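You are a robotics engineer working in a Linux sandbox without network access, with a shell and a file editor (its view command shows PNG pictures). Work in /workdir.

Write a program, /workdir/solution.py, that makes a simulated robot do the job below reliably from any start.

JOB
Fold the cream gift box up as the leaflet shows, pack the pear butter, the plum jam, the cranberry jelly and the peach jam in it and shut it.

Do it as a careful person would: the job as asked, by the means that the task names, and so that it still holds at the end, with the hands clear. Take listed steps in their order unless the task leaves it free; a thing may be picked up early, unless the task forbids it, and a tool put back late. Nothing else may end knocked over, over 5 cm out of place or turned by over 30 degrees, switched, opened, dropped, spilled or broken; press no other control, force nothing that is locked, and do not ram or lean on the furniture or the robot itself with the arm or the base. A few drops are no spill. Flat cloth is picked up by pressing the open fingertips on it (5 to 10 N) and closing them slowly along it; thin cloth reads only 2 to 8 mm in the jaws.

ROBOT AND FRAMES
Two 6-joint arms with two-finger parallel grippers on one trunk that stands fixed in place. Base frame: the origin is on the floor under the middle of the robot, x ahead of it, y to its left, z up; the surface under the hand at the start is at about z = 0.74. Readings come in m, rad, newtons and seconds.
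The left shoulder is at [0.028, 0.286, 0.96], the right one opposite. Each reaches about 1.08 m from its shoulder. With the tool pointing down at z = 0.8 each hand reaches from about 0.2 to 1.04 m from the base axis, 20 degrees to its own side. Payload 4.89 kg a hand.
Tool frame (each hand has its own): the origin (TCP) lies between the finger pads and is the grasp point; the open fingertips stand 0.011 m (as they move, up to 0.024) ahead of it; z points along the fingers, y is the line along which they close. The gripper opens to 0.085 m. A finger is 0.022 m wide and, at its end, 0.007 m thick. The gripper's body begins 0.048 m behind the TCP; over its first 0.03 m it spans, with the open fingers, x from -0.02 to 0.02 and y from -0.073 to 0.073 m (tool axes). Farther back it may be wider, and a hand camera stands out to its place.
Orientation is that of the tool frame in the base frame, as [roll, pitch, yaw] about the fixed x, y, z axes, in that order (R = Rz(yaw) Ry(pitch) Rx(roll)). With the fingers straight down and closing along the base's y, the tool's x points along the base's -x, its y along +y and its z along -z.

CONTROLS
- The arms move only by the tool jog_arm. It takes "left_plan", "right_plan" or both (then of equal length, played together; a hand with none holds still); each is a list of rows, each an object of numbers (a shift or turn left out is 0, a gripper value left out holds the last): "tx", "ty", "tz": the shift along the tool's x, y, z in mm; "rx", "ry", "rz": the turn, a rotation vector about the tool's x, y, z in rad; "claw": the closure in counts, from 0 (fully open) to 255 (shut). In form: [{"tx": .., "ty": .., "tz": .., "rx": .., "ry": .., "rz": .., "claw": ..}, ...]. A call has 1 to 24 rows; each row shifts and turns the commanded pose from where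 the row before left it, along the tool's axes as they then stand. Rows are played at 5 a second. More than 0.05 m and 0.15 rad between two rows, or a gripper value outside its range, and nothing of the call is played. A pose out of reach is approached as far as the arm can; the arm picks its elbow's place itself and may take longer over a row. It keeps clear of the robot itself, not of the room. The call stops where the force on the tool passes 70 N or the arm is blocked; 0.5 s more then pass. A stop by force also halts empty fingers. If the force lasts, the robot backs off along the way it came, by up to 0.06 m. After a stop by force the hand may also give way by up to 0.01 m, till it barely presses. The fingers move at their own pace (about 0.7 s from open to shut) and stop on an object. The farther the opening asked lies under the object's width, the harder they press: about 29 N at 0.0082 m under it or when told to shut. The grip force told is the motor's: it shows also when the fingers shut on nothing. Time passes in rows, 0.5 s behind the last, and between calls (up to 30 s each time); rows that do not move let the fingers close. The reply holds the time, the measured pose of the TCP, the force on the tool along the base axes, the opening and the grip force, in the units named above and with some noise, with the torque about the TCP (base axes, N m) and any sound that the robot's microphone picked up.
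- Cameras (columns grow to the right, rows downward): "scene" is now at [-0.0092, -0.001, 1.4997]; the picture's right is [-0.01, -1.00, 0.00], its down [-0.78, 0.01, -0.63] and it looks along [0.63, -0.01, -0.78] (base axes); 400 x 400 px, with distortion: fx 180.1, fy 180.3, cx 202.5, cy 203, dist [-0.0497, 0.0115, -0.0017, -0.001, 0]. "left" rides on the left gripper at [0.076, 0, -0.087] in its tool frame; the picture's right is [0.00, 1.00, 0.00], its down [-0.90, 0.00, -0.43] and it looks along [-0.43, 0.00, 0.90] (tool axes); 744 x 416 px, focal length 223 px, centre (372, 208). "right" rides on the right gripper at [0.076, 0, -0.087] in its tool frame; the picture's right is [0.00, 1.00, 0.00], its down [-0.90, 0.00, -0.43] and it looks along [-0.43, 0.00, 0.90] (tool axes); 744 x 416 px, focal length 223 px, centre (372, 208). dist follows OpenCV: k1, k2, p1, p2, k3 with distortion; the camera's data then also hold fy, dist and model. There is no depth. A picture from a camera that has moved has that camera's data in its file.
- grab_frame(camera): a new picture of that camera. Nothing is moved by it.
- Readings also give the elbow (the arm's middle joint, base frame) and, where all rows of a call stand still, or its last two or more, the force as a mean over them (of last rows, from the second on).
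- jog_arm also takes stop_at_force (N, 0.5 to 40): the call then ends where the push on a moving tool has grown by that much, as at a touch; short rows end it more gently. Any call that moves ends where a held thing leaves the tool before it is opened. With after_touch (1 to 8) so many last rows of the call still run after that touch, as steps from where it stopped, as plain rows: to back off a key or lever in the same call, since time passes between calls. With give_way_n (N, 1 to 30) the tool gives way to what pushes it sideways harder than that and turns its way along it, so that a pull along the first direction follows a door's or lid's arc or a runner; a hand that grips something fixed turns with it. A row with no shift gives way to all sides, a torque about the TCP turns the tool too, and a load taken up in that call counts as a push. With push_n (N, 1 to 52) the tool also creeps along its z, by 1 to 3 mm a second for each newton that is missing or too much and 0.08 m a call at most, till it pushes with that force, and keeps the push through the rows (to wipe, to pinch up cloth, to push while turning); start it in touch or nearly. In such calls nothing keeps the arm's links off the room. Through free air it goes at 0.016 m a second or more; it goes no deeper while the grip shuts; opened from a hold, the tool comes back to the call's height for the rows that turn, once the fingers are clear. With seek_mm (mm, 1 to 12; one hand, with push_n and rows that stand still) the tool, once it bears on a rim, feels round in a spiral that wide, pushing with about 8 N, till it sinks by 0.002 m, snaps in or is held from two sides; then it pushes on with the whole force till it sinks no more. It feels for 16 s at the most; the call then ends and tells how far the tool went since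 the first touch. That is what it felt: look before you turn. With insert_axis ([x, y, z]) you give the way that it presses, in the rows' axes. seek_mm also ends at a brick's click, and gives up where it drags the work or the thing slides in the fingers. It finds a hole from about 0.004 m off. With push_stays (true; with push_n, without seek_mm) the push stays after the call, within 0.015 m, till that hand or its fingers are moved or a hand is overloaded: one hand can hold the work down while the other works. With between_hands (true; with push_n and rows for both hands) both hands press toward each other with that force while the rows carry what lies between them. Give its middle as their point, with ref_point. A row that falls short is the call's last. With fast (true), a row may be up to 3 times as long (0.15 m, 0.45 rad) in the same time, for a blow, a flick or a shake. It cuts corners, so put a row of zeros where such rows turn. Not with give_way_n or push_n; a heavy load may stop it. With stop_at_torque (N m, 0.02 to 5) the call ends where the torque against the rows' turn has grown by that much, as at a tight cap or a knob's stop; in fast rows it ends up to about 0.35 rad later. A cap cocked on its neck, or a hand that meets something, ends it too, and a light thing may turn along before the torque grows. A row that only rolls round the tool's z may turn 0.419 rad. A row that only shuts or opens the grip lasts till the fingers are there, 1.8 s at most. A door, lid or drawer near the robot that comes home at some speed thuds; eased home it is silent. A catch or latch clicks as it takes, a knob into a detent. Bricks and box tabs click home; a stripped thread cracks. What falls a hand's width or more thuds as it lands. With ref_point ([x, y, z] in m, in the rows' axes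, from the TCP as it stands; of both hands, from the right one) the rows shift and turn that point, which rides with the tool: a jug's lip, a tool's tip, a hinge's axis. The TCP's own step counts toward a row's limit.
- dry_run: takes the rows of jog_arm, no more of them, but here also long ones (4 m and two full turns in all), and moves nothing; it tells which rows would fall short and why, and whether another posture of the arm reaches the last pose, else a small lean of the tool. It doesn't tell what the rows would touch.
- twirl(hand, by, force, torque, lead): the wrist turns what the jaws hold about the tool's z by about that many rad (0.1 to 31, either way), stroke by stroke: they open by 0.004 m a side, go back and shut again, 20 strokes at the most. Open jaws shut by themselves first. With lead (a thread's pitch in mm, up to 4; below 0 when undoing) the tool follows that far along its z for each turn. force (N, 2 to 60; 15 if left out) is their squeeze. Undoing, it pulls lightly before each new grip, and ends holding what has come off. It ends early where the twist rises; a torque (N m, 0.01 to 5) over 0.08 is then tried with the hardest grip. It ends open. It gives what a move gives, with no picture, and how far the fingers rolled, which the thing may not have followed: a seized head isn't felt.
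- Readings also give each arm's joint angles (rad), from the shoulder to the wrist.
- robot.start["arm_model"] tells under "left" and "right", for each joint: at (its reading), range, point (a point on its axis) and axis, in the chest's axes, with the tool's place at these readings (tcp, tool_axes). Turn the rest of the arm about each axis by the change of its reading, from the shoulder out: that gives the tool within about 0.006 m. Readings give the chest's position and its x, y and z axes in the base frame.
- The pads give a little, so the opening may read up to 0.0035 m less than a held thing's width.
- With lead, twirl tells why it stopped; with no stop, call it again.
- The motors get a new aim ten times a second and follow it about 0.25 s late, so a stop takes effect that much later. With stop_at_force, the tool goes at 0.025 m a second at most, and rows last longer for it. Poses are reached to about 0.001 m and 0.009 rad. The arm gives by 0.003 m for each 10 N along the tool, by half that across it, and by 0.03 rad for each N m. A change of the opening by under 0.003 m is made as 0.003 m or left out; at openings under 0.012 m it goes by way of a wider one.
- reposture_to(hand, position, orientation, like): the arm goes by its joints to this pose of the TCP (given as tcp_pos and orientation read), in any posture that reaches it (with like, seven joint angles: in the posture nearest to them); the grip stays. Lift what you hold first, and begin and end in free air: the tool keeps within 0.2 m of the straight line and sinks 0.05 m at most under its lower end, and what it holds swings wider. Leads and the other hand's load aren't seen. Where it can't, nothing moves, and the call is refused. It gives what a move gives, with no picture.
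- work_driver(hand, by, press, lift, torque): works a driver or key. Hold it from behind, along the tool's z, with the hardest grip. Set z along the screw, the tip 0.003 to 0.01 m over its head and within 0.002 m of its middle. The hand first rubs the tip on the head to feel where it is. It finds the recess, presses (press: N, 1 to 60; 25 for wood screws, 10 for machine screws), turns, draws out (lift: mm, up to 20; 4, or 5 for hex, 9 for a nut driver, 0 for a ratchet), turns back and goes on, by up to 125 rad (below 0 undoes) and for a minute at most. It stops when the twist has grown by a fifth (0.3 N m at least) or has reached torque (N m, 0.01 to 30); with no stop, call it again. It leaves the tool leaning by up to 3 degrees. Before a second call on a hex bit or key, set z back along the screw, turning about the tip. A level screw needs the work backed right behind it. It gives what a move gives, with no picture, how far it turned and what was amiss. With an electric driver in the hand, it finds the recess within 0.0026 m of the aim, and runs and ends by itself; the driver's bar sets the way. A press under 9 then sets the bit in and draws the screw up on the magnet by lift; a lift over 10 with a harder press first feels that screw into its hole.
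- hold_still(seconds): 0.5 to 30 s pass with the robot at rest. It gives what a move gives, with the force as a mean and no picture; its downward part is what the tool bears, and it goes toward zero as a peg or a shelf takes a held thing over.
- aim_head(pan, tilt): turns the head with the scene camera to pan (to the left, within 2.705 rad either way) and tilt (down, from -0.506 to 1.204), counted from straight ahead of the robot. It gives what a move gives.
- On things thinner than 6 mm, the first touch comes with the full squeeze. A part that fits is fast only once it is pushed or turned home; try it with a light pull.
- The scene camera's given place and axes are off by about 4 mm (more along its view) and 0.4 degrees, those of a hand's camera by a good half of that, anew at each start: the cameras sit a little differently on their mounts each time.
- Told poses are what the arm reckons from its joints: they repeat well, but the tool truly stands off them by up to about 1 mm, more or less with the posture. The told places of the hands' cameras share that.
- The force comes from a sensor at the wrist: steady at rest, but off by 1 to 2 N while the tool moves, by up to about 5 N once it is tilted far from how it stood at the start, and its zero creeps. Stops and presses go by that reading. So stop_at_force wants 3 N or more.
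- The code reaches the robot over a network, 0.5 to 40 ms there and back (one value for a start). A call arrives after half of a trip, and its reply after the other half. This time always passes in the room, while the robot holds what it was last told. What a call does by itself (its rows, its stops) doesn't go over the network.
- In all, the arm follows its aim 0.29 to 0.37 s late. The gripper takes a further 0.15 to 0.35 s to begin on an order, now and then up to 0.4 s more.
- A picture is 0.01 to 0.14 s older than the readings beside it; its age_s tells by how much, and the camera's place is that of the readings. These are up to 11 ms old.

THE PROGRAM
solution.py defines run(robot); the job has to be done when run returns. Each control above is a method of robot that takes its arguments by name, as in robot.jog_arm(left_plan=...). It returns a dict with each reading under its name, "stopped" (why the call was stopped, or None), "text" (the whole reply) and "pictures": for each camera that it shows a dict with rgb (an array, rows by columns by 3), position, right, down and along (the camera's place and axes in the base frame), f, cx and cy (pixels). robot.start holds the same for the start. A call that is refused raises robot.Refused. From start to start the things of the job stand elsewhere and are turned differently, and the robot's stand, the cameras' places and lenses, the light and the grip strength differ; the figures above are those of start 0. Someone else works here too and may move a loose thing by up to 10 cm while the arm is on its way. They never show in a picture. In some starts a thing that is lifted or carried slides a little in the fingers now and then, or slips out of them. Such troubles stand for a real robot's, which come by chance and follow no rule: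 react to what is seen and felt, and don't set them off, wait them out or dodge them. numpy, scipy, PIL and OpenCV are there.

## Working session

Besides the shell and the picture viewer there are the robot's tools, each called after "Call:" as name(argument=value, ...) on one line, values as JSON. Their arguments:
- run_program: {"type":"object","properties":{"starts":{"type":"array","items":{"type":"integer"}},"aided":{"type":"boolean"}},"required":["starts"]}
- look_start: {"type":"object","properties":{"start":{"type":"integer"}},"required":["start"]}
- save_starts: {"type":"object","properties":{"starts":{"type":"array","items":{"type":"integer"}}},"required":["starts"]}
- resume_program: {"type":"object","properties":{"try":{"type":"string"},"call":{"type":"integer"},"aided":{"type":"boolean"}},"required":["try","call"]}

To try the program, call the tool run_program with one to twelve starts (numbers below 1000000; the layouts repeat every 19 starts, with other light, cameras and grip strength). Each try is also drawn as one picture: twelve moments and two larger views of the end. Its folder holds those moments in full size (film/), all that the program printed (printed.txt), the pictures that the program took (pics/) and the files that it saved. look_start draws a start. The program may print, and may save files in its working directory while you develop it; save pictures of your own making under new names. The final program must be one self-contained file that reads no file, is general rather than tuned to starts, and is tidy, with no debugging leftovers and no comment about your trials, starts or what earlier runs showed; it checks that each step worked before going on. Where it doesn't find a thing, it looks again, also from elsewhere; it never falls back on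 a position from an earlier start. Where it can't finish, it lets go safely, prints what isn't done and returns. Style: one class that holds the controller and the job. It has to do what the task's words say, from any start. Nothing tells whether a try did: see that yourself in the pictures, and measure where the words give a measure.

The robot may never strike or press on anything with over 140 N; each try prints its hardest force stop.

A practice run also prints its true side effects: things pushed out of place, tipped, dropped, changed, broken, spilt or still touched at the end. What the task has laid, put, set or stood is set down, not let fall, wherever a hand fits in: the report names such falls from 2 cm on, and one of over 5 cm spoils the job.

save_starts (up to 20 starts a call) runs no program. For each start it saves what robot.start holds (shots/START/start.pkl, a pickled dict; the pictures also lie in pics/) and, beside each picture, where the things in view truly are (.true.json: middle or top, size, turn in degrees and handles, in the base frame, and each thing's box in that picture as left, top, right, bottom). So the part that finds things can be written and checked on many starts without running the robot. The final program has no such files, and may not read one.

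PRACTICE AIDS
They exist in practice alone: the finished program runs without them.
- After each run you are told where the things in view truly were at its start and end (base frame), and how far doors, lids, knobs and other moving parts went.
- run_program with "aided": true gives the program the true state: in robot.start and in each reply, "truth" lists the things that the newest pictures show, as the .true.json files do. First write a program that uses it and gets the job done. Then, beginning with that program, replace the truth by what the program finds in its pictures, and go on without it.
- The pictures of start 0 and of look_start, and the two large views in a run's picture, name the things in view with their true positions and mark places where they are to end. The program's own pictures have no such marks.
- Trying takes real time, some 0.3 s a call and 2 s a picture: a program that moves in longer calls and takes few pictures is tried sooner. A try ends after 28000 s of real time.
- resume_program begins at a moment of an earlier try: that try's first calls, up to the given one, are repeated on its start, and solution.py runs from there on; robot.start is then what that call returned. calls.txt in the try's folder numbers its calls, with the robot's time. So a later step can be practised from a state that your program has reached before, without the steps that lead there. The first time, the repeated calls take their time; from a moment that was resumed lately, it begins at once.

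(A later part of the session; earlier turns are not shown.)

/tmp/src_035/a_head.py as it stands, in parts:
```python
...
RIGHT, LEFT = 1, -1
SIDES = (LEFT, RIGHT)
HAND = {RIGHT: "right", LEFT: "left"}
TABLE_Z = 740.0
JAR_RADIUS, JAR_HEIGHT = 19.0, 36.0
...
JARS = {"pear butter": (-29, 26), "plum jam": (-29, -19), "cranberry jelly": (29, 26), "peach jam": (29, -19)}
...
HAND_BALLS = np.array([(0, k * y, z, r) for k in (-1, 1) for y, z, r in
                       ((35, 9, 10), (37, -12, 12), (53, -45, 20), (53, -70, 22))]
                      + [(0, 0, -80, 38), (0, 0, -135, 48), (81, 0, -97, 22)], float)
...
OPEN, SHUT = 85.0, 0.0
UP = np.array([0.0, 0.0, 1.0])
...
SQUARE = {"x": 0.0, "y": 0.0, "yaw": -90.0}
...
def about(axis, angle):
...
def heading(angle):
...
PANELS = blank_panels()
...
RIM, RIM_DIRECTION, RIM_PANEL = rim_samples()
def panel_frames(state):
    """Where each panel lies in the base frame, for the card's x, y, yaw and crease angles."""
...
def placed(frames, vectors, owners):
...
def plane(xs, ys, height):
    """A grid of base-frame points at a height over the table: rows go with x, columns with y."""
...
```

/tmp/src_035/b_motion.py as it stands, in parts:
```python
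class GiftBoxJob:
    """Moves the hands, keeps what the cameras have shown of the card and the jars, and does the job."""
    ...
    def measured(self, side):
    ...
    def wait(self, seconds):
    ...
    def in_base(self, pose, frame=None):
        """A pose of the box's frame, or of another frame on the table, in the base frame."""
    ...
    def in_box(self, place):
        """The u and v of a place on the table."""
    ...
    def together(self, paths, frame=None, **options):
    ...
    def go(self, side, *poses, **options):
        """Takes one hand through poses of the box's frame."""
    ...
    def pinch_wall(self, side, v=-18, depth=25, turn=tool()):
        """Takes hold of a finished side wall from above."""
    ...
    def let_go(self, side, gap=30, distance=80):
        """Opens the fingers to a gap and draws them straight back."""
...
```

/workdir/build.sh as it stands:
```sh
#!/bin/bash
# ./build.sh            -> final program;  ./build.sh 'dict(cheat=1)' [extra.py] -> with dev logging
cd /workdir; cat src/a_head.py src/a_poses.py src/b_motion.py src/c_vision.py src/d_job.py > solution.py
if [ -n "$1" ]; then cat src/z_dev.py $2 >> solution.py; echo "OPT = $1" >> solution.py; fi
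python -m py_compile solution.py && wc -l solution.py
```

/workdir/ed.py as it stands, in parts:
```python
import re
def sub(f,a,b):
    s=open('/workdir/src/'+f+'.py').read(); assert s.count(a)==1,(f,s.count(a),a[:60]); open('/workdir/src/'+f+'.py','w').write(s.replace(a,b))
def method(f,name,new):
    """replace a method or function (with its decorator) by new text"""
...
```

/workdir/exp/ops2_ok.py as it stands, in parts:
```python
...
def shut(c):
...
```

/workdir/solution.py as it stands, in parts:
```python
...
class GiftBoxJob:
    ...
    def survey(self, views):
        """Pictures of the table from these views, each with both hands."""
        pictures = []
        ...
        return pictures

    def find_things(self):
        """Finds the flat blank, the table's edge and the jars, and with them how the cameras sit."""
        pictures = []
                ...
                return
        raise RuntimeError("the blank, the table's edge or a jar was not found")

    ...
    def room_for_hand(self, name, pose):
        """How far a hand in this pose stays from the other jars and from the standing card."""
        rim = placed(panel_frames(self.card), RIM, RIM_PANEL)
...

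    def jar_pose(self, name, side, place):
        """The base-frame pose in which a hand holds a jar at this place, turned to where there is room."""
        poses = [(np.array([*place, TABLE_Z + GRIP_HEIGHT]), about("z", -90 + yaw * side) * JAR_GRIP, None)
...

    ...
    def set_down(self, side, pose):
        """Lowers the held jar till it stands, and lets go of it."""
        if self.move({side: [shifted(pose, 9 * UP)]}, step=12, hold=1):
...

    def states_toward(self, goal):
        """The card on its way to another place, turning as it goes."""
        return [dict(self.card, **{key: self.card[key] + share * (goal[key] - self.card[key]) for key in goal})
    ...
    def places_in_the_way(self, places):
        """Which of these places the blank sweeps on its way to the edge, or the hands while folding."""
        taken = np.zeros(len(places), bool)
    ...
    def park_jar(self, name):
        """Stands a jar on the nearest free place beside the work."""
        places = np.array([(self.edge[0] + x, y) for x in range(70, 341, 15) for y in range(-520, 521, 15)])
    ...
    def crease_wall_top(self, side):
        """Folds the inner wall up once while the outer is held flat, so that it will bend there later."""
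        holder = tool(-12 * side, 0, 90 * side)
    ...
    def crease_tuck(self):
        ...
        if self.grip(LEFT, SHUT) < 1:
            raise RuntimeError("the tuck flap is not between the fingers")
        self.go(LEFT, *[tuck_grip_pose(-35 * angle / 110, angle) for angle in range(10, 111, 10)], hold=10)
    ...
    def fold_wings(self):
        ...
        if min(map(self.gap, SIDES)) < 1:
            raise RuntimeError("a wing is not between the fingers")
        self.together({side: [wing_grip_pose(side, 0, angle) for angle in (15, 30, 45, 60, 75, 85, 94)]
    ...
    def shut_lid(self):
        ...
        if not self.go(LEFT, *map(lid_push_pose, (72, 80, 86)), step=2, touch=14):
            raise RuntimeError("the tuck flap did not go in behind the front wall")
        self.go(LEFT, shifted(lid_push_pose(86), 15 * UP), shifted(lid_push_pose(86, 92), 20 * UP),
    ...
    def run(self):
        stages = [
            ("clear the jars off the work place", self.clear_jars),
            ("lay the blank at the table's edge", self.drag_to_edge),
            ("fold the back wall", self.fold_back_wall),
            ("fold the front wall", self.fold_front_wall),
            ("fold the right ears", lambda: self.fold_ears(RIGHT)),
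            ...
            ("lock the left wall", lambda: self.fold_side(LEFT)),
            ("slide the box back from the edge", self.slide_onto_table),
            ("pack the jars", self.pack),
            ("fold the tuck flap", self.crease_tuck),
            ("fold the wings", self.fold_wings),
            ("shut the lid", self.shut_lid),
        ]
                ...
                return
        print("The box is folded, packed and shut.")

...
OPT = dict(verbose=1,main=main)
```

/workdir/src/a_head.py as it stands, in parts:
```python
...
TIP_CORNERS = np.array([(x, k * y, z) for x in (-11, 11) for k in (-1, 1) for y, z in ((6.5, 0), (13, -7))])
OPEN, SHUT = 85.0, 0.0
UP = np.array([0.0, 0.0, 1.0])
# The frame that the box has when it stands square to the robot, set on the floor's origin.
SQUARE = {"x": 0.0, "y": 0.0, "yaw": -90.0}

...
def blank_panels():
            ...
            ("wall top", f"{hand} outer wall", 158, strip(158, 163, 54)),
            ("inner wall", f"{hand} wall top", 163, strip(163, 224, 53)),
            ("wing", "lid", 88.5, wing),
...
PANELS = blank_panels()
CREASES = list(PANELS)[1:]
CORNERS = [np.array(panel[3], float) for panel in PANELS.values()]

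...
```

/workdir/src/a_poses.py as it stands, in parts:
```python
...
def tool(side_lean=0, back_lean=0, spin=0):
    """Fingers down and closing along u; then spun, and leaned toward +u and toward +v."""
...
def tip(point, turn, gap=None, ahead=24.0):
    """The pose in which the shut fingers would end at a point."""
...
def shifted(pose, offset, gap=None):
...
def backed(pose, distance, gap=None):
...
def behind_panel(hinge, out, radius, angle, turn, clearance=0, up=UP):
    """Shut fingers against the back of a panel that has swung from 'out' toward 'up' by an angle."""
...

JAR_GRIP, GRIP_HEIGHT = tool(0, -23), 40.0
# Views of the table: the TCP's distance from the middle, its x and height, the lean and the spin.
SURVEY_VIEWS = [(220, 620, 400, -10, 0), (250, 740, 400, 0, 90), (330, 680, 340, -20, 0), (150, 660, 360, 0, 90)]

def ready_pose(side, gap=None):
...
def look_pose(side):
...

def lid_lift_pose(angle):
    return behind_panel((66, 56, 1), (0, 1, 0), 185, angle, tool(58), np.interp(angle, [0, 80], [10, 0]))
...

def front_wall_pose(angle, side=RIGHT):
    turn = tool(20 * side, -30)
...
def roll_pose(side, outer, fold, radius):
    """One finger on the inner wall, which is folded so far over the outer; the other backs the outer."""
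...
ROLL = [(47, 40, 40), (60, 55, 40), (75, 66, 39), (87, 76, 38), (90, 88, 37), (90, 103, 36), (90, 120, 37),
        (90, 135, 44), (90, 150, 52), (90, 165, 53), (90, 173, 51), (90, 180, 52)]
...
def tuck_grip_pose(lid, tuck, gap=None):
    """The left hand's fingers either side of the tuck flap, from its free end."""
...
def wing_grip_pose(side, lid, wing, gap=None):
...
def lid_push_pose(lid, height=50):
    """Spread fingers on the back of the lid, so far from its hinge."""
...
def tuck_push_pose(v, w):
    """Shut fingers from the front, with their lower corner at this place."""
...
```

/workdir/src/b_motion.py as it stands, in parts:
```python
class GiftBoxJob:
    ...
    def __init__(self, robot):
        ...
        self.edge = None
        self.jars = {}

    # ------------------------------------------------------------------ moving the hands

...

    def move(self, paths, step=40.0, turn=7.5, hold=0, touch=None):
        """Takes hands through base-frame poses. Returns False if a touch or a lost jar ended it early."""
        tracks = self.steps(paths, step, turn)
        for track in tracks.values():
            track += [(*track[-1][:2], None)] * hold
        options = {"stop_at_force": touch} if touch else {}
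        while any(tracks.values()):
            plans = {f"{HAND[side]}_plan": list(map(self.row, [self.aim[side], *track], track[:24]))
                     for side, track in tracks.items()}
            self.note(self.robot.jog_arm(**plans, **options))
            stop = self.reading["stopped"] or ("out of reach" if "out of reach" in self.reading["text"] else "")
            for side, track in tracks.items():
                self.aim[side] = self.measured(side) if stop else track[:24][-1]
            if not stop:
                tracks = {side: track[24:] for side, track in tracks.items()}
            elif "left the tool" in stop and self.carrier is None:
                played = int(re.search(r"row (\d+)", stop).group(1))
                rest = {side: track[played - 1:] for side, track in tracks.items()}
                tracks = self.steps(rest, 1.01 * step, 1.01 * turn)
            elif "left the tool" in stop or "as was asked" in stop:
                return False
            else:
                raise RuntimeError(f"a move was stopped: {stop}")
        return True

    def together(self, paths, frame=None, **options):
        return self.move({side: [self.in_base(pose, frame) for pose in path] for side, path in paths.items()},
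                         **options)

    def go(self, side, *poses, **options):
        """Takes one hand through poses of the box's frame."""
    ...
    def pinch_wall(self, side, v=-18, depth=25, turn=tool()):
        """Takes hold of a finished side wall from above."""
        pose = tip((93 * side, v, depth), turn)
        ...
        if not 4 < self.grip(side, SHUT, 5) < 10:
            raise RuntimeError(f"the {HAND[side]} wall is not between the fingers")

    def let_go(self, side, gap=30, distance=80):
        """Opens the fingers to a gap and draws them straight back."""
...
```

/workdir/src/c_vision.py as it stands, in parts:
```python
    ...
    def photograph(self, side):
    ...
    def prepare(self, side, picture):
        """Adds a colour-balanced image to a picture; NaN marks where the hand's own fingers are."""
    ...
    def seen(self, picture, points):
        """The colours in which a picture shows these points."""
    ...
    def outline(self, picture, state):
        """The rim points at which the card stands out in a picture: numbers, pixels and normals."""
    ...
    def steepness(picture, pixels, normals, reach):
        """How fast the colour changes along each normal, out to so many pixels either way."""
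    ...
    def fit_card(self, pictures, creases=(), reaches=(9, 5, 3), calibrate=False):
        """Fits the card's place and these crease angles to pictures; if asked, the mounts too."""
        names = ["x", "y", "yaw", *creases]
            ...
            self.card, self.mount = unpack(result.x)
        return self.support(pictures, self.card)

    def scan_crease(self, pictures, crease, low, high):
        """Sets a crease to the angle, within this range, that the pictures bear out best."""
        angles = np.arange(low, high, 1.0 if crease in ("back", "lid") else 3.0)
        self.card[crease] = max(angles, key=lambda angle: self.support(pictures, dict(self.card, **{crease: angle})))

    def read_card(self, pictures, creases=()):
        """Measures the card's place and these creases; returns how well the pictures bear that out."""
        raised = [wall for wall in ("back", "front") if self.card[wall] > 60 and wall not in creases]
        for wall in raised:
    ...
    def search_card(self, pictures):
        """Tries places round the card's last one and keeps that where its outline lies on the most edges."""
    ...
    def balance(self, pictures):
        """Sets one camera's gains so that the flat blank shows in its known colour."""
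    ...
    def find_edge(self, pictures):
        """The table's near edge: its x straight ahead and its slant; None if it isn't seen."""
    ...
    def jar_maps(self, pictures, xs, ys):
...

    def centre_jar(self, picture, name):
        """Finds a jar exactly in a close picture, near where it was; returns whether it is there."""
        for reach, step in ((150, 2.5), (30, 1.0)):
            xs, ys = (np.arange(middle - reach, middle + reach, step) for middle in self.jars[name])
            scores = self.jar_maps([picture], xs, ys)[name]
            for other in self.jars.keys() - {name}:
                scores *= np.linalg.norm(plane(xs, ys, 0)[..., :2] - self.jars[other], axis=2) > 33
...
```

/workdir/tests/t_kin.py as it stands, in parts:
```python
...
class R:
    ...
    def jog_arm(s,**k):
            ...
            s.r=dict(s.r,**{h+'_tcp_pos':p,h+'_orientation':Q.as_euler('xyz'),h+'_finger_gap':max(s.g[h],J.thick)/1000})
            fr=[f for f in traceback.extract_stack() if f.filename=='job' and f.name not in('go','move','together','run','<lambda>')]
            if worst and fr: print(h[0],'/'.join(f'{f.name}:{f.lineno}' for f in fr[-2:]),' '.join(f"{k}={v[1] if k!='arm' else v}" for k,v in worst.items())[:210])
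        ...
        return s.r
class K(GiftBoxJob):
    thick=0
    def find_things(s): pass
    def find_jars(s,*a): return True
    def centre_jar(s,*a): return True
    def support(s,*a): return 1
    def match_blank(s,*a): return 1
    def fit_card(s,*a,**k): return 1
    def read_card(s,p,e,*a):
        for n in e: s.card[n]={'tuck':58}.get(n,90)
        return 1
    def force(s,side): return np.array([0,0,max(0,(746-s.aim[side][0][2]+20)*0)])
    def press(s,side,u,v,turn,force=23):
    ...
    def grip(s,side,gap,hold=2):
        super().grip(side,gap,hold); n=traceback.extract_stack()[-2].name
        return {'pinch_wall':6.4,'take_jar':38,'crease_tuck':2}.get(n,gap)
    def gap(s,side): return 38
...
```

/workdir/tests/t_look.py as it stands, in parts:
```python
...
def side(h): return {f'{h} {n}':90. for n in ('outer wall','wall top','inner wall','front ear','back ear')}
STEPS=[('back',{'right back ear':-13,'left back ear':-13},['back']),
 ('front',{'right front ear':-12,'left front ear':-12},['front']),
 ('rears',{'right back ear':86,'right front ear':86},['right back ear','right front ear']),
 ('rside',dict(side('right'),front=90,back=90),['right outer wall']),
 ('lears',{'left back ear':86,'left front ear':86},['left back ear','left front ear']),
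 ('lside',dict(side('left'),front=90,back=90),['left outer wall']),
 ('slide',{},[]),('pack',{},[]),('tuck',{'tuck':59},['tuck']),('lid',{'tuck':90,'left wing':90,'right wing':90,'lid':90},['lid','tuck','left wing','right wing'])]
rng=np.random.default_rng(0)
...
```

```bash
cd /workdir && cat > /tmp/e2.py <<'EOF'
import sys; sys.path.insert(0,'/workdir')
from ed import *
sub('a_head','import re\n','import re\nfrom functools import partial\n')
sub('a_head','CREASES = list(PANELS)[1:]\n','')
sub('a_poses','''def lid_lift_pose''','''def low_look_pose(side):
    return np.array([230.0 * side, 0, 110]), tool(50 * side, 0, -90 * side), OPEN


def lid_lift_pose''')
method('c_vision','support','''
    def edge_marks(self, pictures, state):
        """For each point of the card's outline, from 0 to 1, how clearly the pictures show an edge there."""
        marks = []
        for picture in pictures:
            _, pixels, normals = self.outline(picture, state)
            offsets, steep = self.steepness(picture, pixels, normals, 5)
            steep = steep[np.isfinite(steep).all(axis=1)]
            near = (steep * np.exp(-(offsets / 3) ** 2)).max(axis=1)
            marks.append(np.minimum(near / (steep.max(axis=1) + 0.3), 0.8) / 0.8)
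        return np.concatenate(marks)
''')
sub('c_vision','''        """Fits the card's place and these crease angles to pictures; if asked, the mounts too."""''',
'''        """Fits the card's place, these creases and, if asked, the mounts; returns the share borne out."""''')
sub('c_vision','''        return self.support(pictures, self.card)
''','''        marks = self.edge_marks(pictures, self.card)
        return marks.sum() / (len(marks) + 3)
''')
method('c_vision','scan_crease','''
    def scan_crease(self, pictures, crease, low, high):
        """Sets a crease to the angle, within this range, that the pictures bear out best."""
        def evidence(angle):
            return np.sum(self.edge_marks(pictures, dict(self.card, **{crease: angle})) - 0.75)

        self.card[crease] = max(np.arange(low, high, 1.0 if crease in ("back", "lid") else 3.0), key=evidence)
''')
method('c_vision','find_jars','''
    def find_jars(self, pictures, names, xs, ys):
        """Finds these jars on a grid of places, the brown one last; returns whether all were seen."""
        places, maps = plane(xs, ys, 0)[..., :2], self.jar_maps(pictures, xs, ys)
        known = {name: place for name, place in self.jars.items() if name not in names}
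        for name in reversed(names):
            scores = maps[name]
            for place in known.values():
                scores = scores * (np.linalg.norm(places - place, axis=2) > 33)
            if scores.max() < 0.11:
                return False
            known[name] = places.reshape(-1, 2)[scores.argmax()]
        self.jars = known
        return True

    def find_jars_on_table(self, pictures, names):
        return self.find_jars(pictures, names, np.arange(self.edge[0] - 5, 1080, 3.0), np.arange(-660, 660, 3.0))
''')
method('c_vision','centre_jar','''
    def centre_jar(self, picture, name):
        """Finds a jar exactly in a close picture, near where it was; returns whether it is there."""
        return all(self.find_jars([picture], [name], *(np.arange(-reach, reach, step) + at for at in self.jars[name]))
                   for reach, step in ((150, 2.5), (30, 1.0)))
''')
EOF
python /tmp/e2.py && cat > src/d_job.py <<'EOF'

    # ------------------------------------------------------------------ looking round

    def survey(self, views):
        """Pictures of the table from these views, each with both hands."""
        pictures = []
        for u, v, w, lean, spin in views:
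            poses = {side: [(np.array([u * side, v, w]), tool(0, lean, -spin * side), OPEN)] for side in SIDES}
            self.together(poses, SQUARE, hold=1)
            pictures += [self.photograph(side) for side in SIDES]
        return pictures

    def find_things(self):
        """Finds the flat blank, the table's edge and the jars, and with them how the cameras sit."""
        pictures = []
        for views in (SURVEY_VIEWS[:2], SURVEY_VIEWS[2:]):
            pictures += self.survey(views)
            if self.match_blank(pictures) < 0.55:
                continue
            for side in SIDES:
                self.balance([picture for picture in pictures if picture["side"] == side])
            pictures = [self.prepare(picture["side"], picture) for picture in pictures]
            self.fit_card(pictures)
            sure = self.fit_card(pictures, reaches=(4, 3, 3), calibrate=True)
            self.edge = self.find_edge(pictures)
            if sure > 0.8 and self.edge is not None and self.find_jars_on_table(pictures, list(JARS)):
                return
        raise RuntimeError("the blank, the table's edge or a jar was not found")

    def find_loose_jars(self):
        """Looks over the table again for the jars that are not packed yet."""
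        pictures = []
        self.make_ready()
        for views in (SURVEY_VIEWS[:2], SURVEY_VIEWS[2:]):
            pictures += self.survey(views)
            if self.find_jars_on_table(pictures, [name for name in JARS if name not in self.packed]):
                return
        raise RuntimeError("a jar was not found standing on the table")

    def make_ready(self, gap=None):
        self.together({side: [ready_pose(side, gap)] for side in SIDES})

    def look(self, creases=(), views=(look_pose,)):
        """Looks at the box from both sides and measures its place and these creases' angles."""
        pictures, expected = [], dict(self.card)
        self.make_ready()
        for view in views:
            self.together({side: [view(side)] for side in SIDES}, hold=1)
            pictures += [self.photograph(side) for side in SIDES]
        if self.read_card(pictures, creases) < 0.85:
            self.make_ready()
            pictures += self.survey(SURVEY_VIEWS[:1])
            self.card = expected
            self.search_card(pictures)
            self.read_card(pictures, creases)
            if self.read_card(pictures, creases) < 0.72:
                raise RuntimeError("the box was not found")
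        self.make_ready(SHUT)
        return pictures

    def folded(self, goal, views=(look_pose,)):
        """Looks whether these creases stand at their angles, or above."""
        self.look(list(goal), views)
        return all(self.card[crease] >= angle for crease, angle in goal.items())

    # ------------------------------------------------------------------ handling the jars

    def room_for_hand(self, name, pose):
        """How far a hand in this pose stays from the other jars and from the standing card."""
        rim = placed(panel_frames(self.card), RIM, RIM_PANEL)
        lids = [(*(place + JAR_RADIUS * heading(angle)), TABLE_Z + height) for other, place in self.jars.items()
                if other != name for angle in range(0, 360, 30) for height in (18, JAR_HEIGHT)]
        obstacles = np.vstack([rim[rim[:, 2] > TABLE_Z + 10], *lids])
        balls = pose[0] + pose[1].apply(HAND_BALLS[:, :3])
        return (np.linalg.norm(balls[:, None] - obstacles, axis=2) - HAND_BALLS[:, 3:]).min()

    def jar_pose(self, name, side, place):
        """The base-frame pose in which a hand holds a jar at this place, turned to where there is room."""
        poses = [(np.array([*place, TABLE_Z + GRIP_HEIGHT]), about("z", -90 + yaw * side) * JAR_GRIP, None)
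                 for yaw in (0, 25, -25, 50, -50, 75, 95)]
        return max(poses, key=lambda pose: min(self.room_for_hand(name, pose), 10))

    def take_jar(self, name):
        """Grips a jar from above after a close look; returns the hand that holds it."""
        side = LEFT if self.jars[name][1] > 0 else RIGHT
        pose = self.jar_pose(name, side, self.jars[name])
        self.move({side: [backed(pose, 150, OPEN)]})
        for _ in range(4):
            self.move({side: [backed(pose, 48, OPEN)]}, hold=1)
            if not self.centre_jar(self.photograph(side), name):
                break
            moved = np.linalg.norm(self.jars[name] - pose[0][:2])
            pose = self.jar_pose(name, side, self.jars[name])
            if moved > 12:
                self.move({side: [backed(self.aim[side], 60), backed(pose, 108)]})
                continue
            self.move({side: [backed(pose, 35, 62)]}, hold=2)
            if self.move({side: [pose]}, step=5, touch=7) and abs(self.grip(side, SHUT) - 2 * JAR_RADIUS) < 3:
                self.carrier = side
                return side
            self.grip(side, 62)
        raise RuntimeError(f"the {name} was not gripped")

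    def carry(self, name, side, end):
        """Carries the held jar to above a pose: low over the table, unless another jar is near the way."""
        place, turn, _ = self.aim[side]
        line = np.linspace(place[:2], end[0][:2], 40)
        crowded = any(np.linalg.norm(line - other, axis=1).min() < 70
                      for key, other in self.jars.items() if key != name)
        height = TABLE_Z + GRIP_HEIGHT + (48 if crowded else 14)
        self.move({side: [(np.array([*line[0], height]), turn, None), (np.array([*line[-1], height]), end[1], None)]},
                  step=25)

    def set_down(self, side, pose):
        """Lowers the held jar till it stands, and lets go of it."""
        self.move({side: [shifted(pose, 14 * UP)]}, step=12, hold=1)
        self.move({side: [shifted(pose, -2 * UP)]}, step=1.5, touch=4)
        self.carrier = None
        self.grip(side, 47)
        self.move({side: [shifted(self.aim[side], 45 * UP)]})

    def states_toward(self, goal):
        """The card on its way to another place, turning as it goes."""
        return [dict(self.card, **{key: self.card[key] + share * (goal[key] - self.card[key]) for key in goal})
                for share in np.linspace(0, 1, 12)]

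    def places_in_the_way(self, places):
        """Which of these places the blank sweeps on its way to the edge, or the hands while folding."""
        taken = np.zeros(len(places), bool)
        goal = self.folding_place()
        for state in self.states_toward(goal):
            rim = placed(panel_frames(state), RIM[::2], RIM_PANEL[::2])[:, :2]
            taken |= np.linalg.norm(places[:, None] - rim, axis=2).min(axis=1) < 55
        offsets = places - (goal["x"], goal["y"])
        u, v = offsets @ heading(goal["yaw"]), offsets @ heading(goal["yaw"] + 90)
        return taken | (np.abs(u) < np.interp(v, [0, 40, 80], [360, 305, 275]))

    def jars_in_the_way(self):
        return [name for name in JARS if name in self.jars and self.places_in_the_way(self.jars[name][None])[0]]

    def park_jar(self, name):
        """Stands a jar on the nearest free place beside the work."""
        places = np.array([(self.edge[0] + x, y) for x in range(70, 341, 15) for y in range(-520, 521, 15)])
        free = ~np.any([self.places_in_the_way(places + (0, shift)) for shift in (-15, 15)], axis=0)
        for other, place in self.jars.items():
            free &= (np.linalg.norm(places - place, axis=1) > 85) | (other == name)
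        side = self.take_jar(name)
        place = min(places[free], key=lambda place: np.linalg.norm(place - self.jars[name]))
        pose = self.jar_pose(name, side, place)
        self.carry(name, side, pose)
        self.set_down(side, pose)
        self.jars[name] = place
        self.move({side: [backed(self.aim[side], 110)]})

    def clear_work_place(self):
        for name in self.jars_in_the_way():
            self.park_jar(name)

    def work_place_is_clear(self):
        self.find_things()
        return not self.jars_in_the_way()

    # ------------------------------------------------------------------ moving the card

    def folding_place(self):
        """Where the card lies with its front wall and a third of its floor over the table's edge."""
        return {"x": self.edge[0] + 11, "y": 0.0, "yaw": -90 + self.edge[1]}

    def near_folding_place(self, x, y, yaw):
        goal = self.folding_place()
        return all(abs(self.card[key] - goal[key]) < limit for key, limit in (("x", x), ("y", y), ("yaw", yaw)))

    def drag(self, goal):
        """Slides the card to another place, with one hand pressing on each flat side panel."""
        turns = {side: about("z", 15 * side + (goal["yaw"] - self.card["yaw"]) / 2) * tool(0, -25) for side in SIDES}
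        self.together({side: [tip((140 * side, 25, w), turns[side], SHUT) for w in (110, 25)] for side in SIDES})
        poses = {side: self.press(side, 140 * side, 25, turns[side], 15) for side in SIDES}
        self.move({side: [self.in_base(poses[side], state) for state in self.states_toward(goal)] for side in SIDES},
                  step=4, hold=1)
        self.card.update(goal)
        self.together({side: [shifted(poses[side], 40 * UP), shifted(poses[side], (40 * side, -30, 120))]
                       for side in SIDES})

    def slide(self, goal):
        """Slides the box to another place by its finished right wall."""
        pose = self.pinch_wall(RIGHT)
        self.move({RIGHT: [self.in_base(shifted(pose, UP), state) for state in self.states_toward(goal)]}, step=10)
        self.card.update(goal)
        self.let_go(RIGHT)

    def drag_to_edge(self):
        """Brings the blank to the table's edge, where fingers can get under it; from afar, in two goes."""
        self.clear_work_place()
        goal = self.folding_place()
        if not self.near_folding_place(110, 35, 12):
            goal["x"] += 80
        self.drag(goal)

    def blank_is_at_edge(self):
        self.together({side: [look_pose(side)] for side in SIDES}, hold=1)
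        pictures = [self.photograph(side) for side in SIDES]
        self.match_blank(pictures)
        if self.read_card(pictures) < 0.8:
            self.find_things()
        return self.near_folding_place(4, 12, 1.5) and not self.jars_in_the_way()

    def keep_at_edge(self):
        """Brings the half-folded box back to the table's edge if it has left it."""
        for _ in range(3):
            if self.near_folding_place(9, 50, 5):
                return
            (self.slide if self.card["right outer wall"] > 80 else self.drag)(self.folding_place())
            self.look()
        raise RuntimeError("the box does not stay at the table's edge")

    def slide_onto_table(self):
        self.slide({"x": max(700, self.edge[0] + 130)})

    def box_is_on_table(self):
        self.look()
        return self.card["x"] > self.edge[0] + 100

    # ------------------------------------------------------------------ folding the box

    def fold_back_wall(self):
        lifter, holder = tool(58), tool(-30)
        self.make_ready(SHUT)
        self.keep_at_edge()
        # Pressing the overhanging front wall down tips the lid up, so that a finger gets under it.
        self.together({LEFT: [tip((0, -85, 60), tool(-15)), tip((0, -85, 12), tool(-15))],
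                       RIGHT: [tip((190, 243, 80), lifter), tip((115, 243, 22), lifter)]})
        self.go(LEFT, tip((0, -85, -10), tool(-15)), step=4, hold=1)
        self.go(RIGHT, tip((115, 238, 16), lifter), tip((66, 238, 16), lifter))
        self.go(LEFT, tip((0, -85, 40), tool(-15)), step=10)
        self.go(LEFT, tip((-55, -5, 40), holder))
        self.press(LEFT, -55, -5, holder)
        self.go(RIGHT, *map(lid_lift_pose, [*range(15, 91, 5), *range(80, 24, -10)]))
        # Card springs back, so the wall is folded well past upright, with the holding hand out of its way.
        self.go(LEFT, tip((-75, 0, 50), holder), tip((-185, 25, 50), holder))
        self.press(LEFT, -185, 30, holder)
        self.go(RIGHT, *map(back_wall_pose, range(30, 136, 5)))
        self.go(RIGHT, *map(back_wall_pose, (140, 145, 150, 155)), step=3)
        self.wait(30)
        self.go(RIGHT, *map(back_wall_pose, range(150, 69, -5)), tip((220, 130, 200), tool(30)))
        self.go(LEFT, tip((-185, 10, 90), holder))
        self.card.update({"back": 90.0, "left back ear": -13.0, "right back ear": -13.0})

    def fold_front_wall(self):
        holder, lifter = tool(-56), tool(20, -30)
        self.keep_at_edge()
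        self.go(LEFT, tip((-150, 10, 70), holder), tip((-90, 20, 25), holder))
        self.press(LEFT, -70, 20, holder)
        self.go(RIGHT, tip((35, -150, 60), lifter), tip((35, -150, -25), lifter), front_wall_pose(-8))
        self.go(RIGHT, *map(front_wall_pose, range(0, 131, 10)), step=6)
        self.go(RIGHT, *map(front_wall_pose, (137, 145, 150, 155)), step=4)
        self.wait(30)
        self.go(RIGHT, *map(front_wall_pose, range(140, 59, -20)), tip((60, -120, 90), lifter))
        self.go(LEFT, tip((-90, 20, 25), holder), tip((-150, 10, 80), holder))
        self.card.update({"front": 90.0, "left front ear": -12.0, "right front ear": -12.0})

    def hold_box(self, side):
        """Holds the box with this hand while the other one works on the other side."""
        if side == RIGHT:
            self.pinch_wall(RIGHT)
        else:
            self.go(LEFT, *(tip(point, FLOOR_HOLD, SHUT) for point in ((-70, 0, 110), (-45, 10, 60), (-45, 10, 20))))
            self.press(LEFT, -45, 10, FLOOR_HOLD)

    def release_box(self, side):
        if side == RIGHT:
            self.let_go(RIGHT)
        else:
            self.go(LEFT, tip((-45, 10, 60), FLOOR_HOLD), tip((-70, 0, 110), FLOOR_HOLD))

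    def fold_ears(self, side):
        self.keep_at_edge()
        self.hold_box(-side)
        for end, ear in ((1, f"{HAND[side]} back ear"), (-1, f"{HAND[side]} front ear")):
            if self.card[ear] < EAR_FOLDED:
                pose = partial(ear_pose, side, end)
                self.go(side, shifted(pose(-40), (70 * side, 0, 100), SHUT), shifted(pose(-40), (45 * side, 0, 38)),
                        pose(-40))
                self.go(side, *map(pose, [*range(-30, 154, 12), 154]), hold=15)
                self.go(side, *map(pose, (139, 119, 99, 79, 70)), shifted(pose(70), (60 * side, 0, 70)))
                self.card[ear] = 86.0
        self.release_box(-side)

    def crease_wall_top(self, side):
        """Folds the inner wall up once while the outer is held flat, so that it will bend there later."""
        holder, pose = tool(-12 * side, 0, 90 * side), partial(side_lift_pose, side, 160.5, 45)
        self.keep_at_edge()
        self.go(-side, tip((-100 * side, -30, 150), holder, SHUT), tip((124 * side, -25, 110), holder),
                tip((124 * side, -8, 20), holder))
        self.press(-side, 124 * side, -8, holder)
        self.go(side, shifted(pose(-8), (50 * side, -8, 100), SHUT), shifted(pose(-8), (50 * side, -8, 0)), pose(-8))
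        self.go(side, *map(pose, range(0, 111, 10)), hold=15)
        self.go(side, *map(pose, range(100, -1, -20)), shifted(pose(0), (60 * side, -8, 60)))
        self.go(-side, tip((124 * side, -8, 30), holder), tip((124 * side, -25, 110), holder),
                tip((-70 * side, -20, 130), tool(0, -10)))
        self.card[f"{HAND[side]} wall top"] = 52.0
        self.clicks = 0

    def square_walls(self):
        """Pushes the back and front walls upright again, which folding the first ears has forced outward."""
        turn = about("z", 20) * tool(58)
        back = partial(behind_panel, (78, 56, 1), (0, 1, 0), 45, turn=turn)
        self.go(RIGHT, tip((230, -18, 130), tool(45), SHUT), tip((230, 110, 120), turn), tip((170, 115, 80), turn),
                back(55))
        self.go(RIGHT, back(70), back(92), step=4, hold=10)
        self.go(RIGHT, back(65), tip((170, 100, 80), turn), tip((230, 100, 120), turn))
        front = front_wall_pose(60)
        self.go(RIGHT, tip((200, -60, 120), front[1]), tip((60, -110, 90), front[1]), front)
        self.go(RIGHT, front_wall_pose(75), front_wall_pose(93), step=4, hold=10)
        self.go(RIGHT, front, tip((60, -110, 90), front[1]), tip((200, -80, 110), front[1]))

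    def raise_side(self, side):
        """Creases the outer wall and brings the spread fingers to its inner half."""
        pose, start = partial(side_lift_pose, side, 95.5, 48), roll_pose(side, *ROLL[0])
        self.go(side, shifted(pose(-10), (130 * side, -20, 70), SHUT), shifted(pose(-10), (110 * side, -20, 0)))
        self.go(side, *map(pose, range(-10, 91, 10)), hold=15)
        self.go(side, *map(pose, (70, 50, 35)), shifted(start, (35 * side, 0, -10)))
        if side == RIGHT:
            self.square_walls()
        self.go(side, shifted(start, (25 * side, 0, 0), start[2]), hold=2)

    def roll_side(self, side, stages):
        """Rolls the inner wall down over the ears and squeezes it against the outer; returns whether it lies flat."""
        for stage in stages:
            self.go(side, roll_pose(side, *stage), step=5, turn=2.3, hold=1)
        return self.grip(side, SHUT, 5) < 9

    def lock_side(self, side):
        """Raises a side wall and rolls its inner half in till both tabs click into their slots."""
        self.keep_at_edge()
        self.hold_box(-side)
        if self.card[f"{HAND[side]} outer wall"] < 85:
            self.raise_side(side)
            for stages in (ROLL, ROLL[-4:], ROLL[-5:]):
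                if self.roll_side(side, stages):
                    break
            self.let_go(side, distance=95)
        for v in (0, -30, 20):
            if self.clicks < 2:
                self.go(side, tip((91 * side, v, 100), tool(), SHUT), tip((91 * side, v, 70), tool()), hold=3)
                self.go(side, tip((91 * side, v, 60), tool()), step=2, hold=2)
                self.go(side, tip((91 * side, v, 110), tool()))
        self.release_box(-side)
        self.card.update({name: 90.0 for name in PANELS if name.startswith(HAND[side]) and "wing" not in name})

    def side_is_locked(self, side):
        return self.folded({f"{HAND[side]} outer wall": 85}) and self.clicks > 0

    # ------------------------------------------------------------------ packing and shutting

    def put_jar_in(self, name):
        """Takes a jar round to the side of the box, over its wall and down to its place."""
        side = self.take_jar(name)
        u, v = self.in_box(self.jars[name])
        beside = side * max(240, abs(u))
        place = np.array([*JARS[name], GRIP_HEIGHT + 2.5]), JAR_GRIP, None
        self.carry(name, side, (self.in_base(tip((beside, v, 0), tool()))[0], self.aim[side][1], None))
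        self.carry(name, side, self.in_base((np.array([beside, -50, 0]), JAR_GRIP, None)))
        self.go(side, (np.array([beside, -50, 90]), JAR_GRIP, None), (np.array([175 * side, -50, 117]), JAR_GRIP, None),
                shifted(place, (0, -20, 75)), shifted(place, (0, 0, 45)), step=25)
        self.set_down(side, self.in_base(place))
        self.go(side, shifted(place, (0, -20, 95)))

    def jar_is_packed(self, name):
        """Looks for a jar in the box; if it isn't there, finds where it is."""
        pictures = self.look()
        xs, ys = (np.arange(-90, 90, 2.0) + self.card[key] for key in "xy")
        if self.find_jars(pictures, [name], xs, ys) and np.all(np.abs(self.in_box(self.jars[name])) < (80, 45)):
            self.packed.append(name)
        else:
            self.find_loose_jars()
        return name in self.packed

    def crease_tuck(self):
        self.pinch_wall(RIGHT, -5, 32, tool(0, -25))
        first = max(0, int(self.card["tuck"]))
        start = tuck_grip_pose(0, first)
        self.go(LEFT, tip((-200, -50, 290), tool(), 67), backed(start, 70), start, hold=1)
        if self.grip(LEFT, SHUT) < 1:
            raise RuntimeError("the tuck flap is not between the fingers")
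        self.go(LEFT, *[tuck_grip_pose(-35 * angle / 110, angle) for angle in range(110, first, -10)][::-1], hold=10)
        self.go(LEFT, *[tuck_grip_pose(np.interp(angle, [60, 110], [6, -35]), angle) for angle in range(100, 59, -10)],
                hold=1)
        self.let_go(LEFT, distance=60)
        self.go(LEFT, tip((-200, -70, 250), tool(0, -30)))
        self.let_go(RIGHT)
        self.card["tuck"] = 59.0

    def fold_wings(self):
        """Turns both wings in and tips the lid till the side walls keep them so; the right hand holds on."""
        lid, first = self.card["lid"], {side: min(self.card[f"{HAND[side]} wing"], 90) for side in SIDES}
        grips = {side: wing_grip_pose(side, lid, first[side]) for side in SIDES}
        self.together({side: [tip((220 * side, -40, 220), tool(20 * side), 51), backed(grips[side], 80), grips[side]]
                       for side in SIDES}, hold=1)
        self.together({side: [shifted(grips[side], 0, SHUT)] for side in SIDES}, hold=2)
        if min(map(self.gap, SIDES)) < 1:
            raise RuntimeError("a wing is not between the fingers")
        self.together({side: [wing_grip_pose(side, 0, angle) for angle in np.linspace(first[side], 94, 8)[1:]]
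                       for side in SIDES}, turn=5.7, hold=3)
        self.together({side: [wing_grip_pose(side, lid, np.interp(lid, [15, 35], [94, 91])) for lid in range(5, 41, 5)]
                       for side in SIDES}, turn=3.4, hold=3)
        self.let_go(LEFT, 18, 50)
        self.go(LEFT, tip((-180, -60, 200), tool(-10, -30)))
        self.card.update({"lid": 40.0, "left wing": 90.0, "right wing": 90.0})

    def lead_tuck_in(self):
        """Lowers the lid with the left hand while the right one steers the tuck flap behind the front wall."""
        lid = lid_push_pose(self.card["lid"])
        self.go(LEFT, tip((-170, 30, 200), tool(), 78), shifted(lid, (0, 15, 80)), shifted(lid, (0, 10, 20)),
                shifted(lid, (0, 2, 2)))
        self.let_go(RIGHT, 18, 50)
        self.go(RIGHT, tip((130, -110, 140), tool(0, -55)), tuck_push_pose(-110, 150))
        self.go(LEFT, *map(lid_push_pose, np.linspace(self.card["lid"], 53, 4)[1:]), step=5)
        self.go(RIGHT, *[tuck_push_pose(*at) for at in ((-75, 140), (-66, 122), (-58, 108), (-49, 97), (-42, 93))],
                step=5, hold=1)
        self.together({LEFT: [lid_push_pose(angle) for angle in (56, 60, 65)],
                       RIGHT: [tuck_push_pose(*at) for at in ((-40, 91), (-40.5, 88), (-44, 86))]}, step=2, hold=1)
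        self.go(RIGHT, tuck_push_pose(-62, 88), tuck_push_pose(-130, 120), step=10)
        if not self.go(LEFT, *map(lid_push_pose, (72, 80, 86)), step=2, touch=14):
            raise RuntimeError("the tuck flap did not go in behind the front wall")
        self.go(LEFT, shifted(lid_push_pose(86), 15 * UP), step=10)
        self.card.update(lid=86.0, tuck=90.0)

    def shut_lid(self):
        if self.card["lid"] < 30:
            self.fold_wings()
        if self.card["lid"] < 66:
            self.lead_tuck_in()
        above = shifted(lid_push_pose(min(self.card["lid"], 86), 92), 20 * UP)
        self.go(LEFT, above, shifted(above, -18 * UP), step=10)
        self.go(LEFT, lid_push_pose(92, 92), step=1.5, touch=8)
        self.wait(10)
        self.go(LEFT, shifted(lid_push_pose(90, 92), 70 * UP), step=10)
        self.card["lid"] = 90.0

    def lid_is_shut(self):
        return self.folded({"lid": 86, "tuck": 78, "left wing": 78, "right wing": 78}, (look_pose, low_look_pose))

    # ------------------------------------------------------------------ the job

    def withdraw(self, side):
        """Sets down what a hand carries, lets go and draws the hand back and up."""
        self.aim[side] = pose = self.measured(side)
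        height = pose[0][2] - TABLE_Z
        if side == self.carrier:
            self.carrier = None
            self.move({side: [shifted(pose, (GRIP_HEIGHT - 3 - height) * UP)]}, step=3, touch=5)
        if height < 190 or self.gap(side) < 30:
            self.let_go(side, min(self.gap(side) + 12, OPEN), 100)
        self.move({side: [shifted(self.aim[side], max(0, TABLE_Z + 250 - self.aim[side][0][2]) * UP)]})

    def attempt(self, action):
        """Does something and returns its result; on trouble, frees both hands and returns None."""
        try:
            return action()
        except (RuntimeError, self.robot.Refused) as trouble:
            print(f"Trouble: {trouble}.")
        for side in SIDES:
            try:
                self.withdraw(side)
            except (RuntimeError, self.robot.Refused) as trouble:
                print(f"The {HAND[side]} hand could not be drawn back: {trouble}.")

    def plan(self):
        """The job's steps in their order: what each is, how it is done and how it is checked."""
        yield "clear the jars off the work place", self.clear_work_place, self.work_place_is_clear
        yield "lay the blank at the table's edge", self.drag_to_edge, self.blank_is_at_edge
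        yield "fold the back wall", self.fold_back_wall, partial(self.folded, {"back": 83})
        yield "fold the front wall", self.fold_front_wall, partial(self.folded, {"front": 81})
        for side, hand in HAND.items():
            ears = {f"{hand} back ear": EAR_FOLDED, f"{hand} front ear": EAR_FOLDED}
            yield f"fold the {hand} ears", partial(self.fold_ears, side), partial(self.folded, ears)
            yield (f"crease the {hand} wall's top", partial(self.crease_wall_top, side),
                   partial(self.folded, {f"{hand} wall top": 35}))
            yield f"lock the {hand} wall", partial(self.lock_side, side), partial(self.side_is_locked, side)
        yield "slide the box back from the edge", self.slide_onto_table, self.box_is_on_table
        for name in JARS:
            yield f"pack the {name}", partial(self.put_jar_in, name), partial(self.jar_is_packed, name)
        yield "fold the tuck flap", self.crease_tuck, partial(self.folded, {"tuck": 45})
        yield "shut the lid", self.shut_lid, self.lid_is_shut

    def achieve(self, action, check):
        """Does a step till its check passes; gives up after some tries, or where the check can't be made."""
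        for _ in range(TRIES):
            self.attempt(action)
            done = self.attempt(check)
            if done or done is None:
                return bool(done)
        return False

    def run(self):
        steps = list(self.plan())
        for index, (_, action, check) in enumerate(steps):
            if not self.achieve(action, check):
                print(f"Not done: {'; '.join(step[0] for step in steps[index:])}.")
                return
        print("The box is folded, packed and shut.")


def run(robot):
    GiftBoxJob(robot).run()
EOF
cat > /tmp/e3.py <<'EOF'
import sys; sys.path.insert(0,'/workdir')
from ed import *
sub('a_head','OPEN, SHUT = 85.0, 0.0\n','OPEN, SHUT = 85.0, 0.0\nEAR_FOLDED = 72\nTRIES = 5\n')
sub('a_poses','JAR_GRIP, GRIP_HEIGHT = tool(0, -23), 40.0\n','JAR_GRIP, GRIP_HEIGHT = tool(0, -23), 40.0\nFLOOR_HOLD = tool(-35, -15)\n')
method('a_poses','front_wall_pose','''
def front_wall_pose(angle):
    turn = tool(20, -30)
    if angle >= 60:
        return behind_panel((35, -56, 1), (0, -1, 0), 46, angle, turn)
    cos, sin = heading(angle)
    return tip((35, -56 - 62 * cos, 62 * sin) + tool(0, -30).apply((11.5, 0, 16)), turn, SHUT)
''')
sub('b_motion','        self.jars = {}\n','        self.jars = {}\n        self.packed = []\n')
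method('b_motion','move','''
    def move(self, paths, step=40.0, turn=7.5, hold=0, touch=None):
        """Takes hands through base-frame poses. Returns False if the touch asked for ended it early."""
        tracks = self.steps(paths, step, turn)
        for track in tracks.values():
            track += [(*track[-1][:2], None)] * hold
        options = {"stop_at_force": touch} if touch else {}
        while any(tracks.values()):
            plans = {f"{HAND[side]}_plan": list(map(self.row, [self.aim[side], *track], track[:24]))
                     for side, track in tracks.items()}
            self.note(self.robot.jog_arm(**plans, **options))
            stop = self.reading["stopped"] or ("out of reach" if "out of reach" in self.reading["text"] else "")
            for side, track in tracks.items():
                self.aim[side] = self.measured(side) if stop else track[:24][-1]
            if self.carrier and ("left the tool" in stop or self.gap(self.carrier) < 30):
                self.carrier = None
                raise RuntimeError("a jar slipped out of the fingers")
            if not stop:
                tracks = {side: track[24:] for side, track in tracks.items()}
            elif "left the tool" in stop:
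                # Card that slides off the fingers is told as lost, too; the move just goes on.
                played = int(re.search(r"row (\\d+)", stop).group(1))
                rest = {side: track[played - 1:] for side, track in tracks.items()}
                tracks = self.steps(rest, 1.01 * step, 1.01 * turn)
            elif "as was asked" in stop:
                return False
            else:
                raise RuntimeError(f"a move was stopped: {stop}")
        return True
''')
sub('b_motion','''"""Takes hold of a finished side wall from above."""''','''"""Takes hold of a finished side wall from above; returns the pose."""''')
sub('b_motion','''wall is not between the fingers")
''','''wall is not between the fingers")
        return pose
''')
EOF
python /tmp/e3.py && cat > src/z_dev.py <<'EOF'


# ======================================================================= DEV ONLY
import pickle, time, warnings, os
np.set_printoptions(precision=1, suppress=True, linewidth=220)
NAMES = {'front wall': 'front', 'back wall': 'back', 'tuck flap': 'tuck', 'left lid wing': 'left wing', 'right lid wing': 'right wing'}
def abbr(n): return {'front': 'F', 'back': 'B', 'lid': 'L', 'tuck': 'T'}.get(n) or ''.join(w[0] for w in n.split())
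LOG = open('dev.txt', 'w')
def say(*a): print(*a, file=LOG, flush=True)
class Spy:
    def __init__(s, robot):
        s.r = robot; s.start = robot.start; s.Refused = robot.Refused; s.T = {}; s.n = OPT.get('n', 0); s.t = 0; s.eat(robot.start); s.n -= 1
    def eat(s, r):
        s.n += 1; s.t = r.get('t', s.t)
        t = r.get('truth', [])
        for x in (t['things'] if isinstance(t, dict) else t):
            n = x['name'].replace('cream gift box ', ''); s.T[NAMES.get(n, n)] = x
        for l in r.get('text', '').split('\n'):
            if l.startswith(('heard',)) or 'reach' in l: say(f'  [{s.n}]', l[:150])
        if r.get('stopped') and 'as was asked' not in r['stopped']: say(f'  [{s.n}] STOP', r['stopped'][:80])
        return r
    def __getattr__(s, k):
        f = getattr(s.r, k); return lambda **kw: s.eat(f(**kw))
class Dev(GiftBoxJob):
    last = {}
    def true(s):
        T = s.robot.T; b = T.get('cream gift box')
        if not b: return None
        st = dict(s.card, x=b['centre'][0] * 1000, y=b['centre'][1] * 1000, yaw=b['yaw'])
        st.update({n: T[n]['now'] for n in PANELS if n in T and 'now' in T[n]}); return st
    def log(s, tag):
        t = s.true(); o = f'[{s.robot.n}] {s.robot.t:.0f}s {tag}'
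        if t:
            ch = {n: round(t[n]) for n in PANELS if n != 'floor'}
            o += ' | ' + ' '.join(f'{abbr(n)}={v}' for n, v in ch.items() if abs(v - s.last.get(n, 0)) > 1.5); s.last = {n: v if abs(v - s.last.get(n, 0)) > 1.5 else s.last.get(n, 0) for n, v in ch.items()}
            o += f" | box {s.in_box((t['x'], t['y']))} {t['yaw'] - s.card['yaw']:.1f}"
            if s.robot.T['cream gift box'].get('tilt'): o += f" tilt {s.robot.T['cream gift box']['tilt']}"
        say(o)
    def move(s, paths, **kw):
        try: return super().move(paths, **kw)
        finally:
            s.log('    ' + ' '.join(f"{HAND[k][0]}{np.r_[s.in_box(tip(s.measured(k)[0], s.measured(k)[1], None, -24)[0]), tip(s.measured(k)[0], s.measured(k)[1], None, -24)[0][2] - TABLE_Z]} F{s.force(k)} g{s.gap(k):.1f}" for k in paths))
    def dump(s, tag, **kw):
        if not OPT.get('dump', 1): return
        kw['pictures'] = [{k: v for k, v in p.items() if k != 'image'} for p in kw.get('pictures', [])]
        pickle.dump(dict(kw, true=s.true(), T=s.robot.T, mount=s.mount, gain=s.gain, edge=s.edge, jars=dict(s.jars), packed=list(s.packed), clicks=s.clicks), open(f'{s.robot.n:03d}_{tag}.pkl', 'wb'))
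    def read_card(s, pictures, creases=()):
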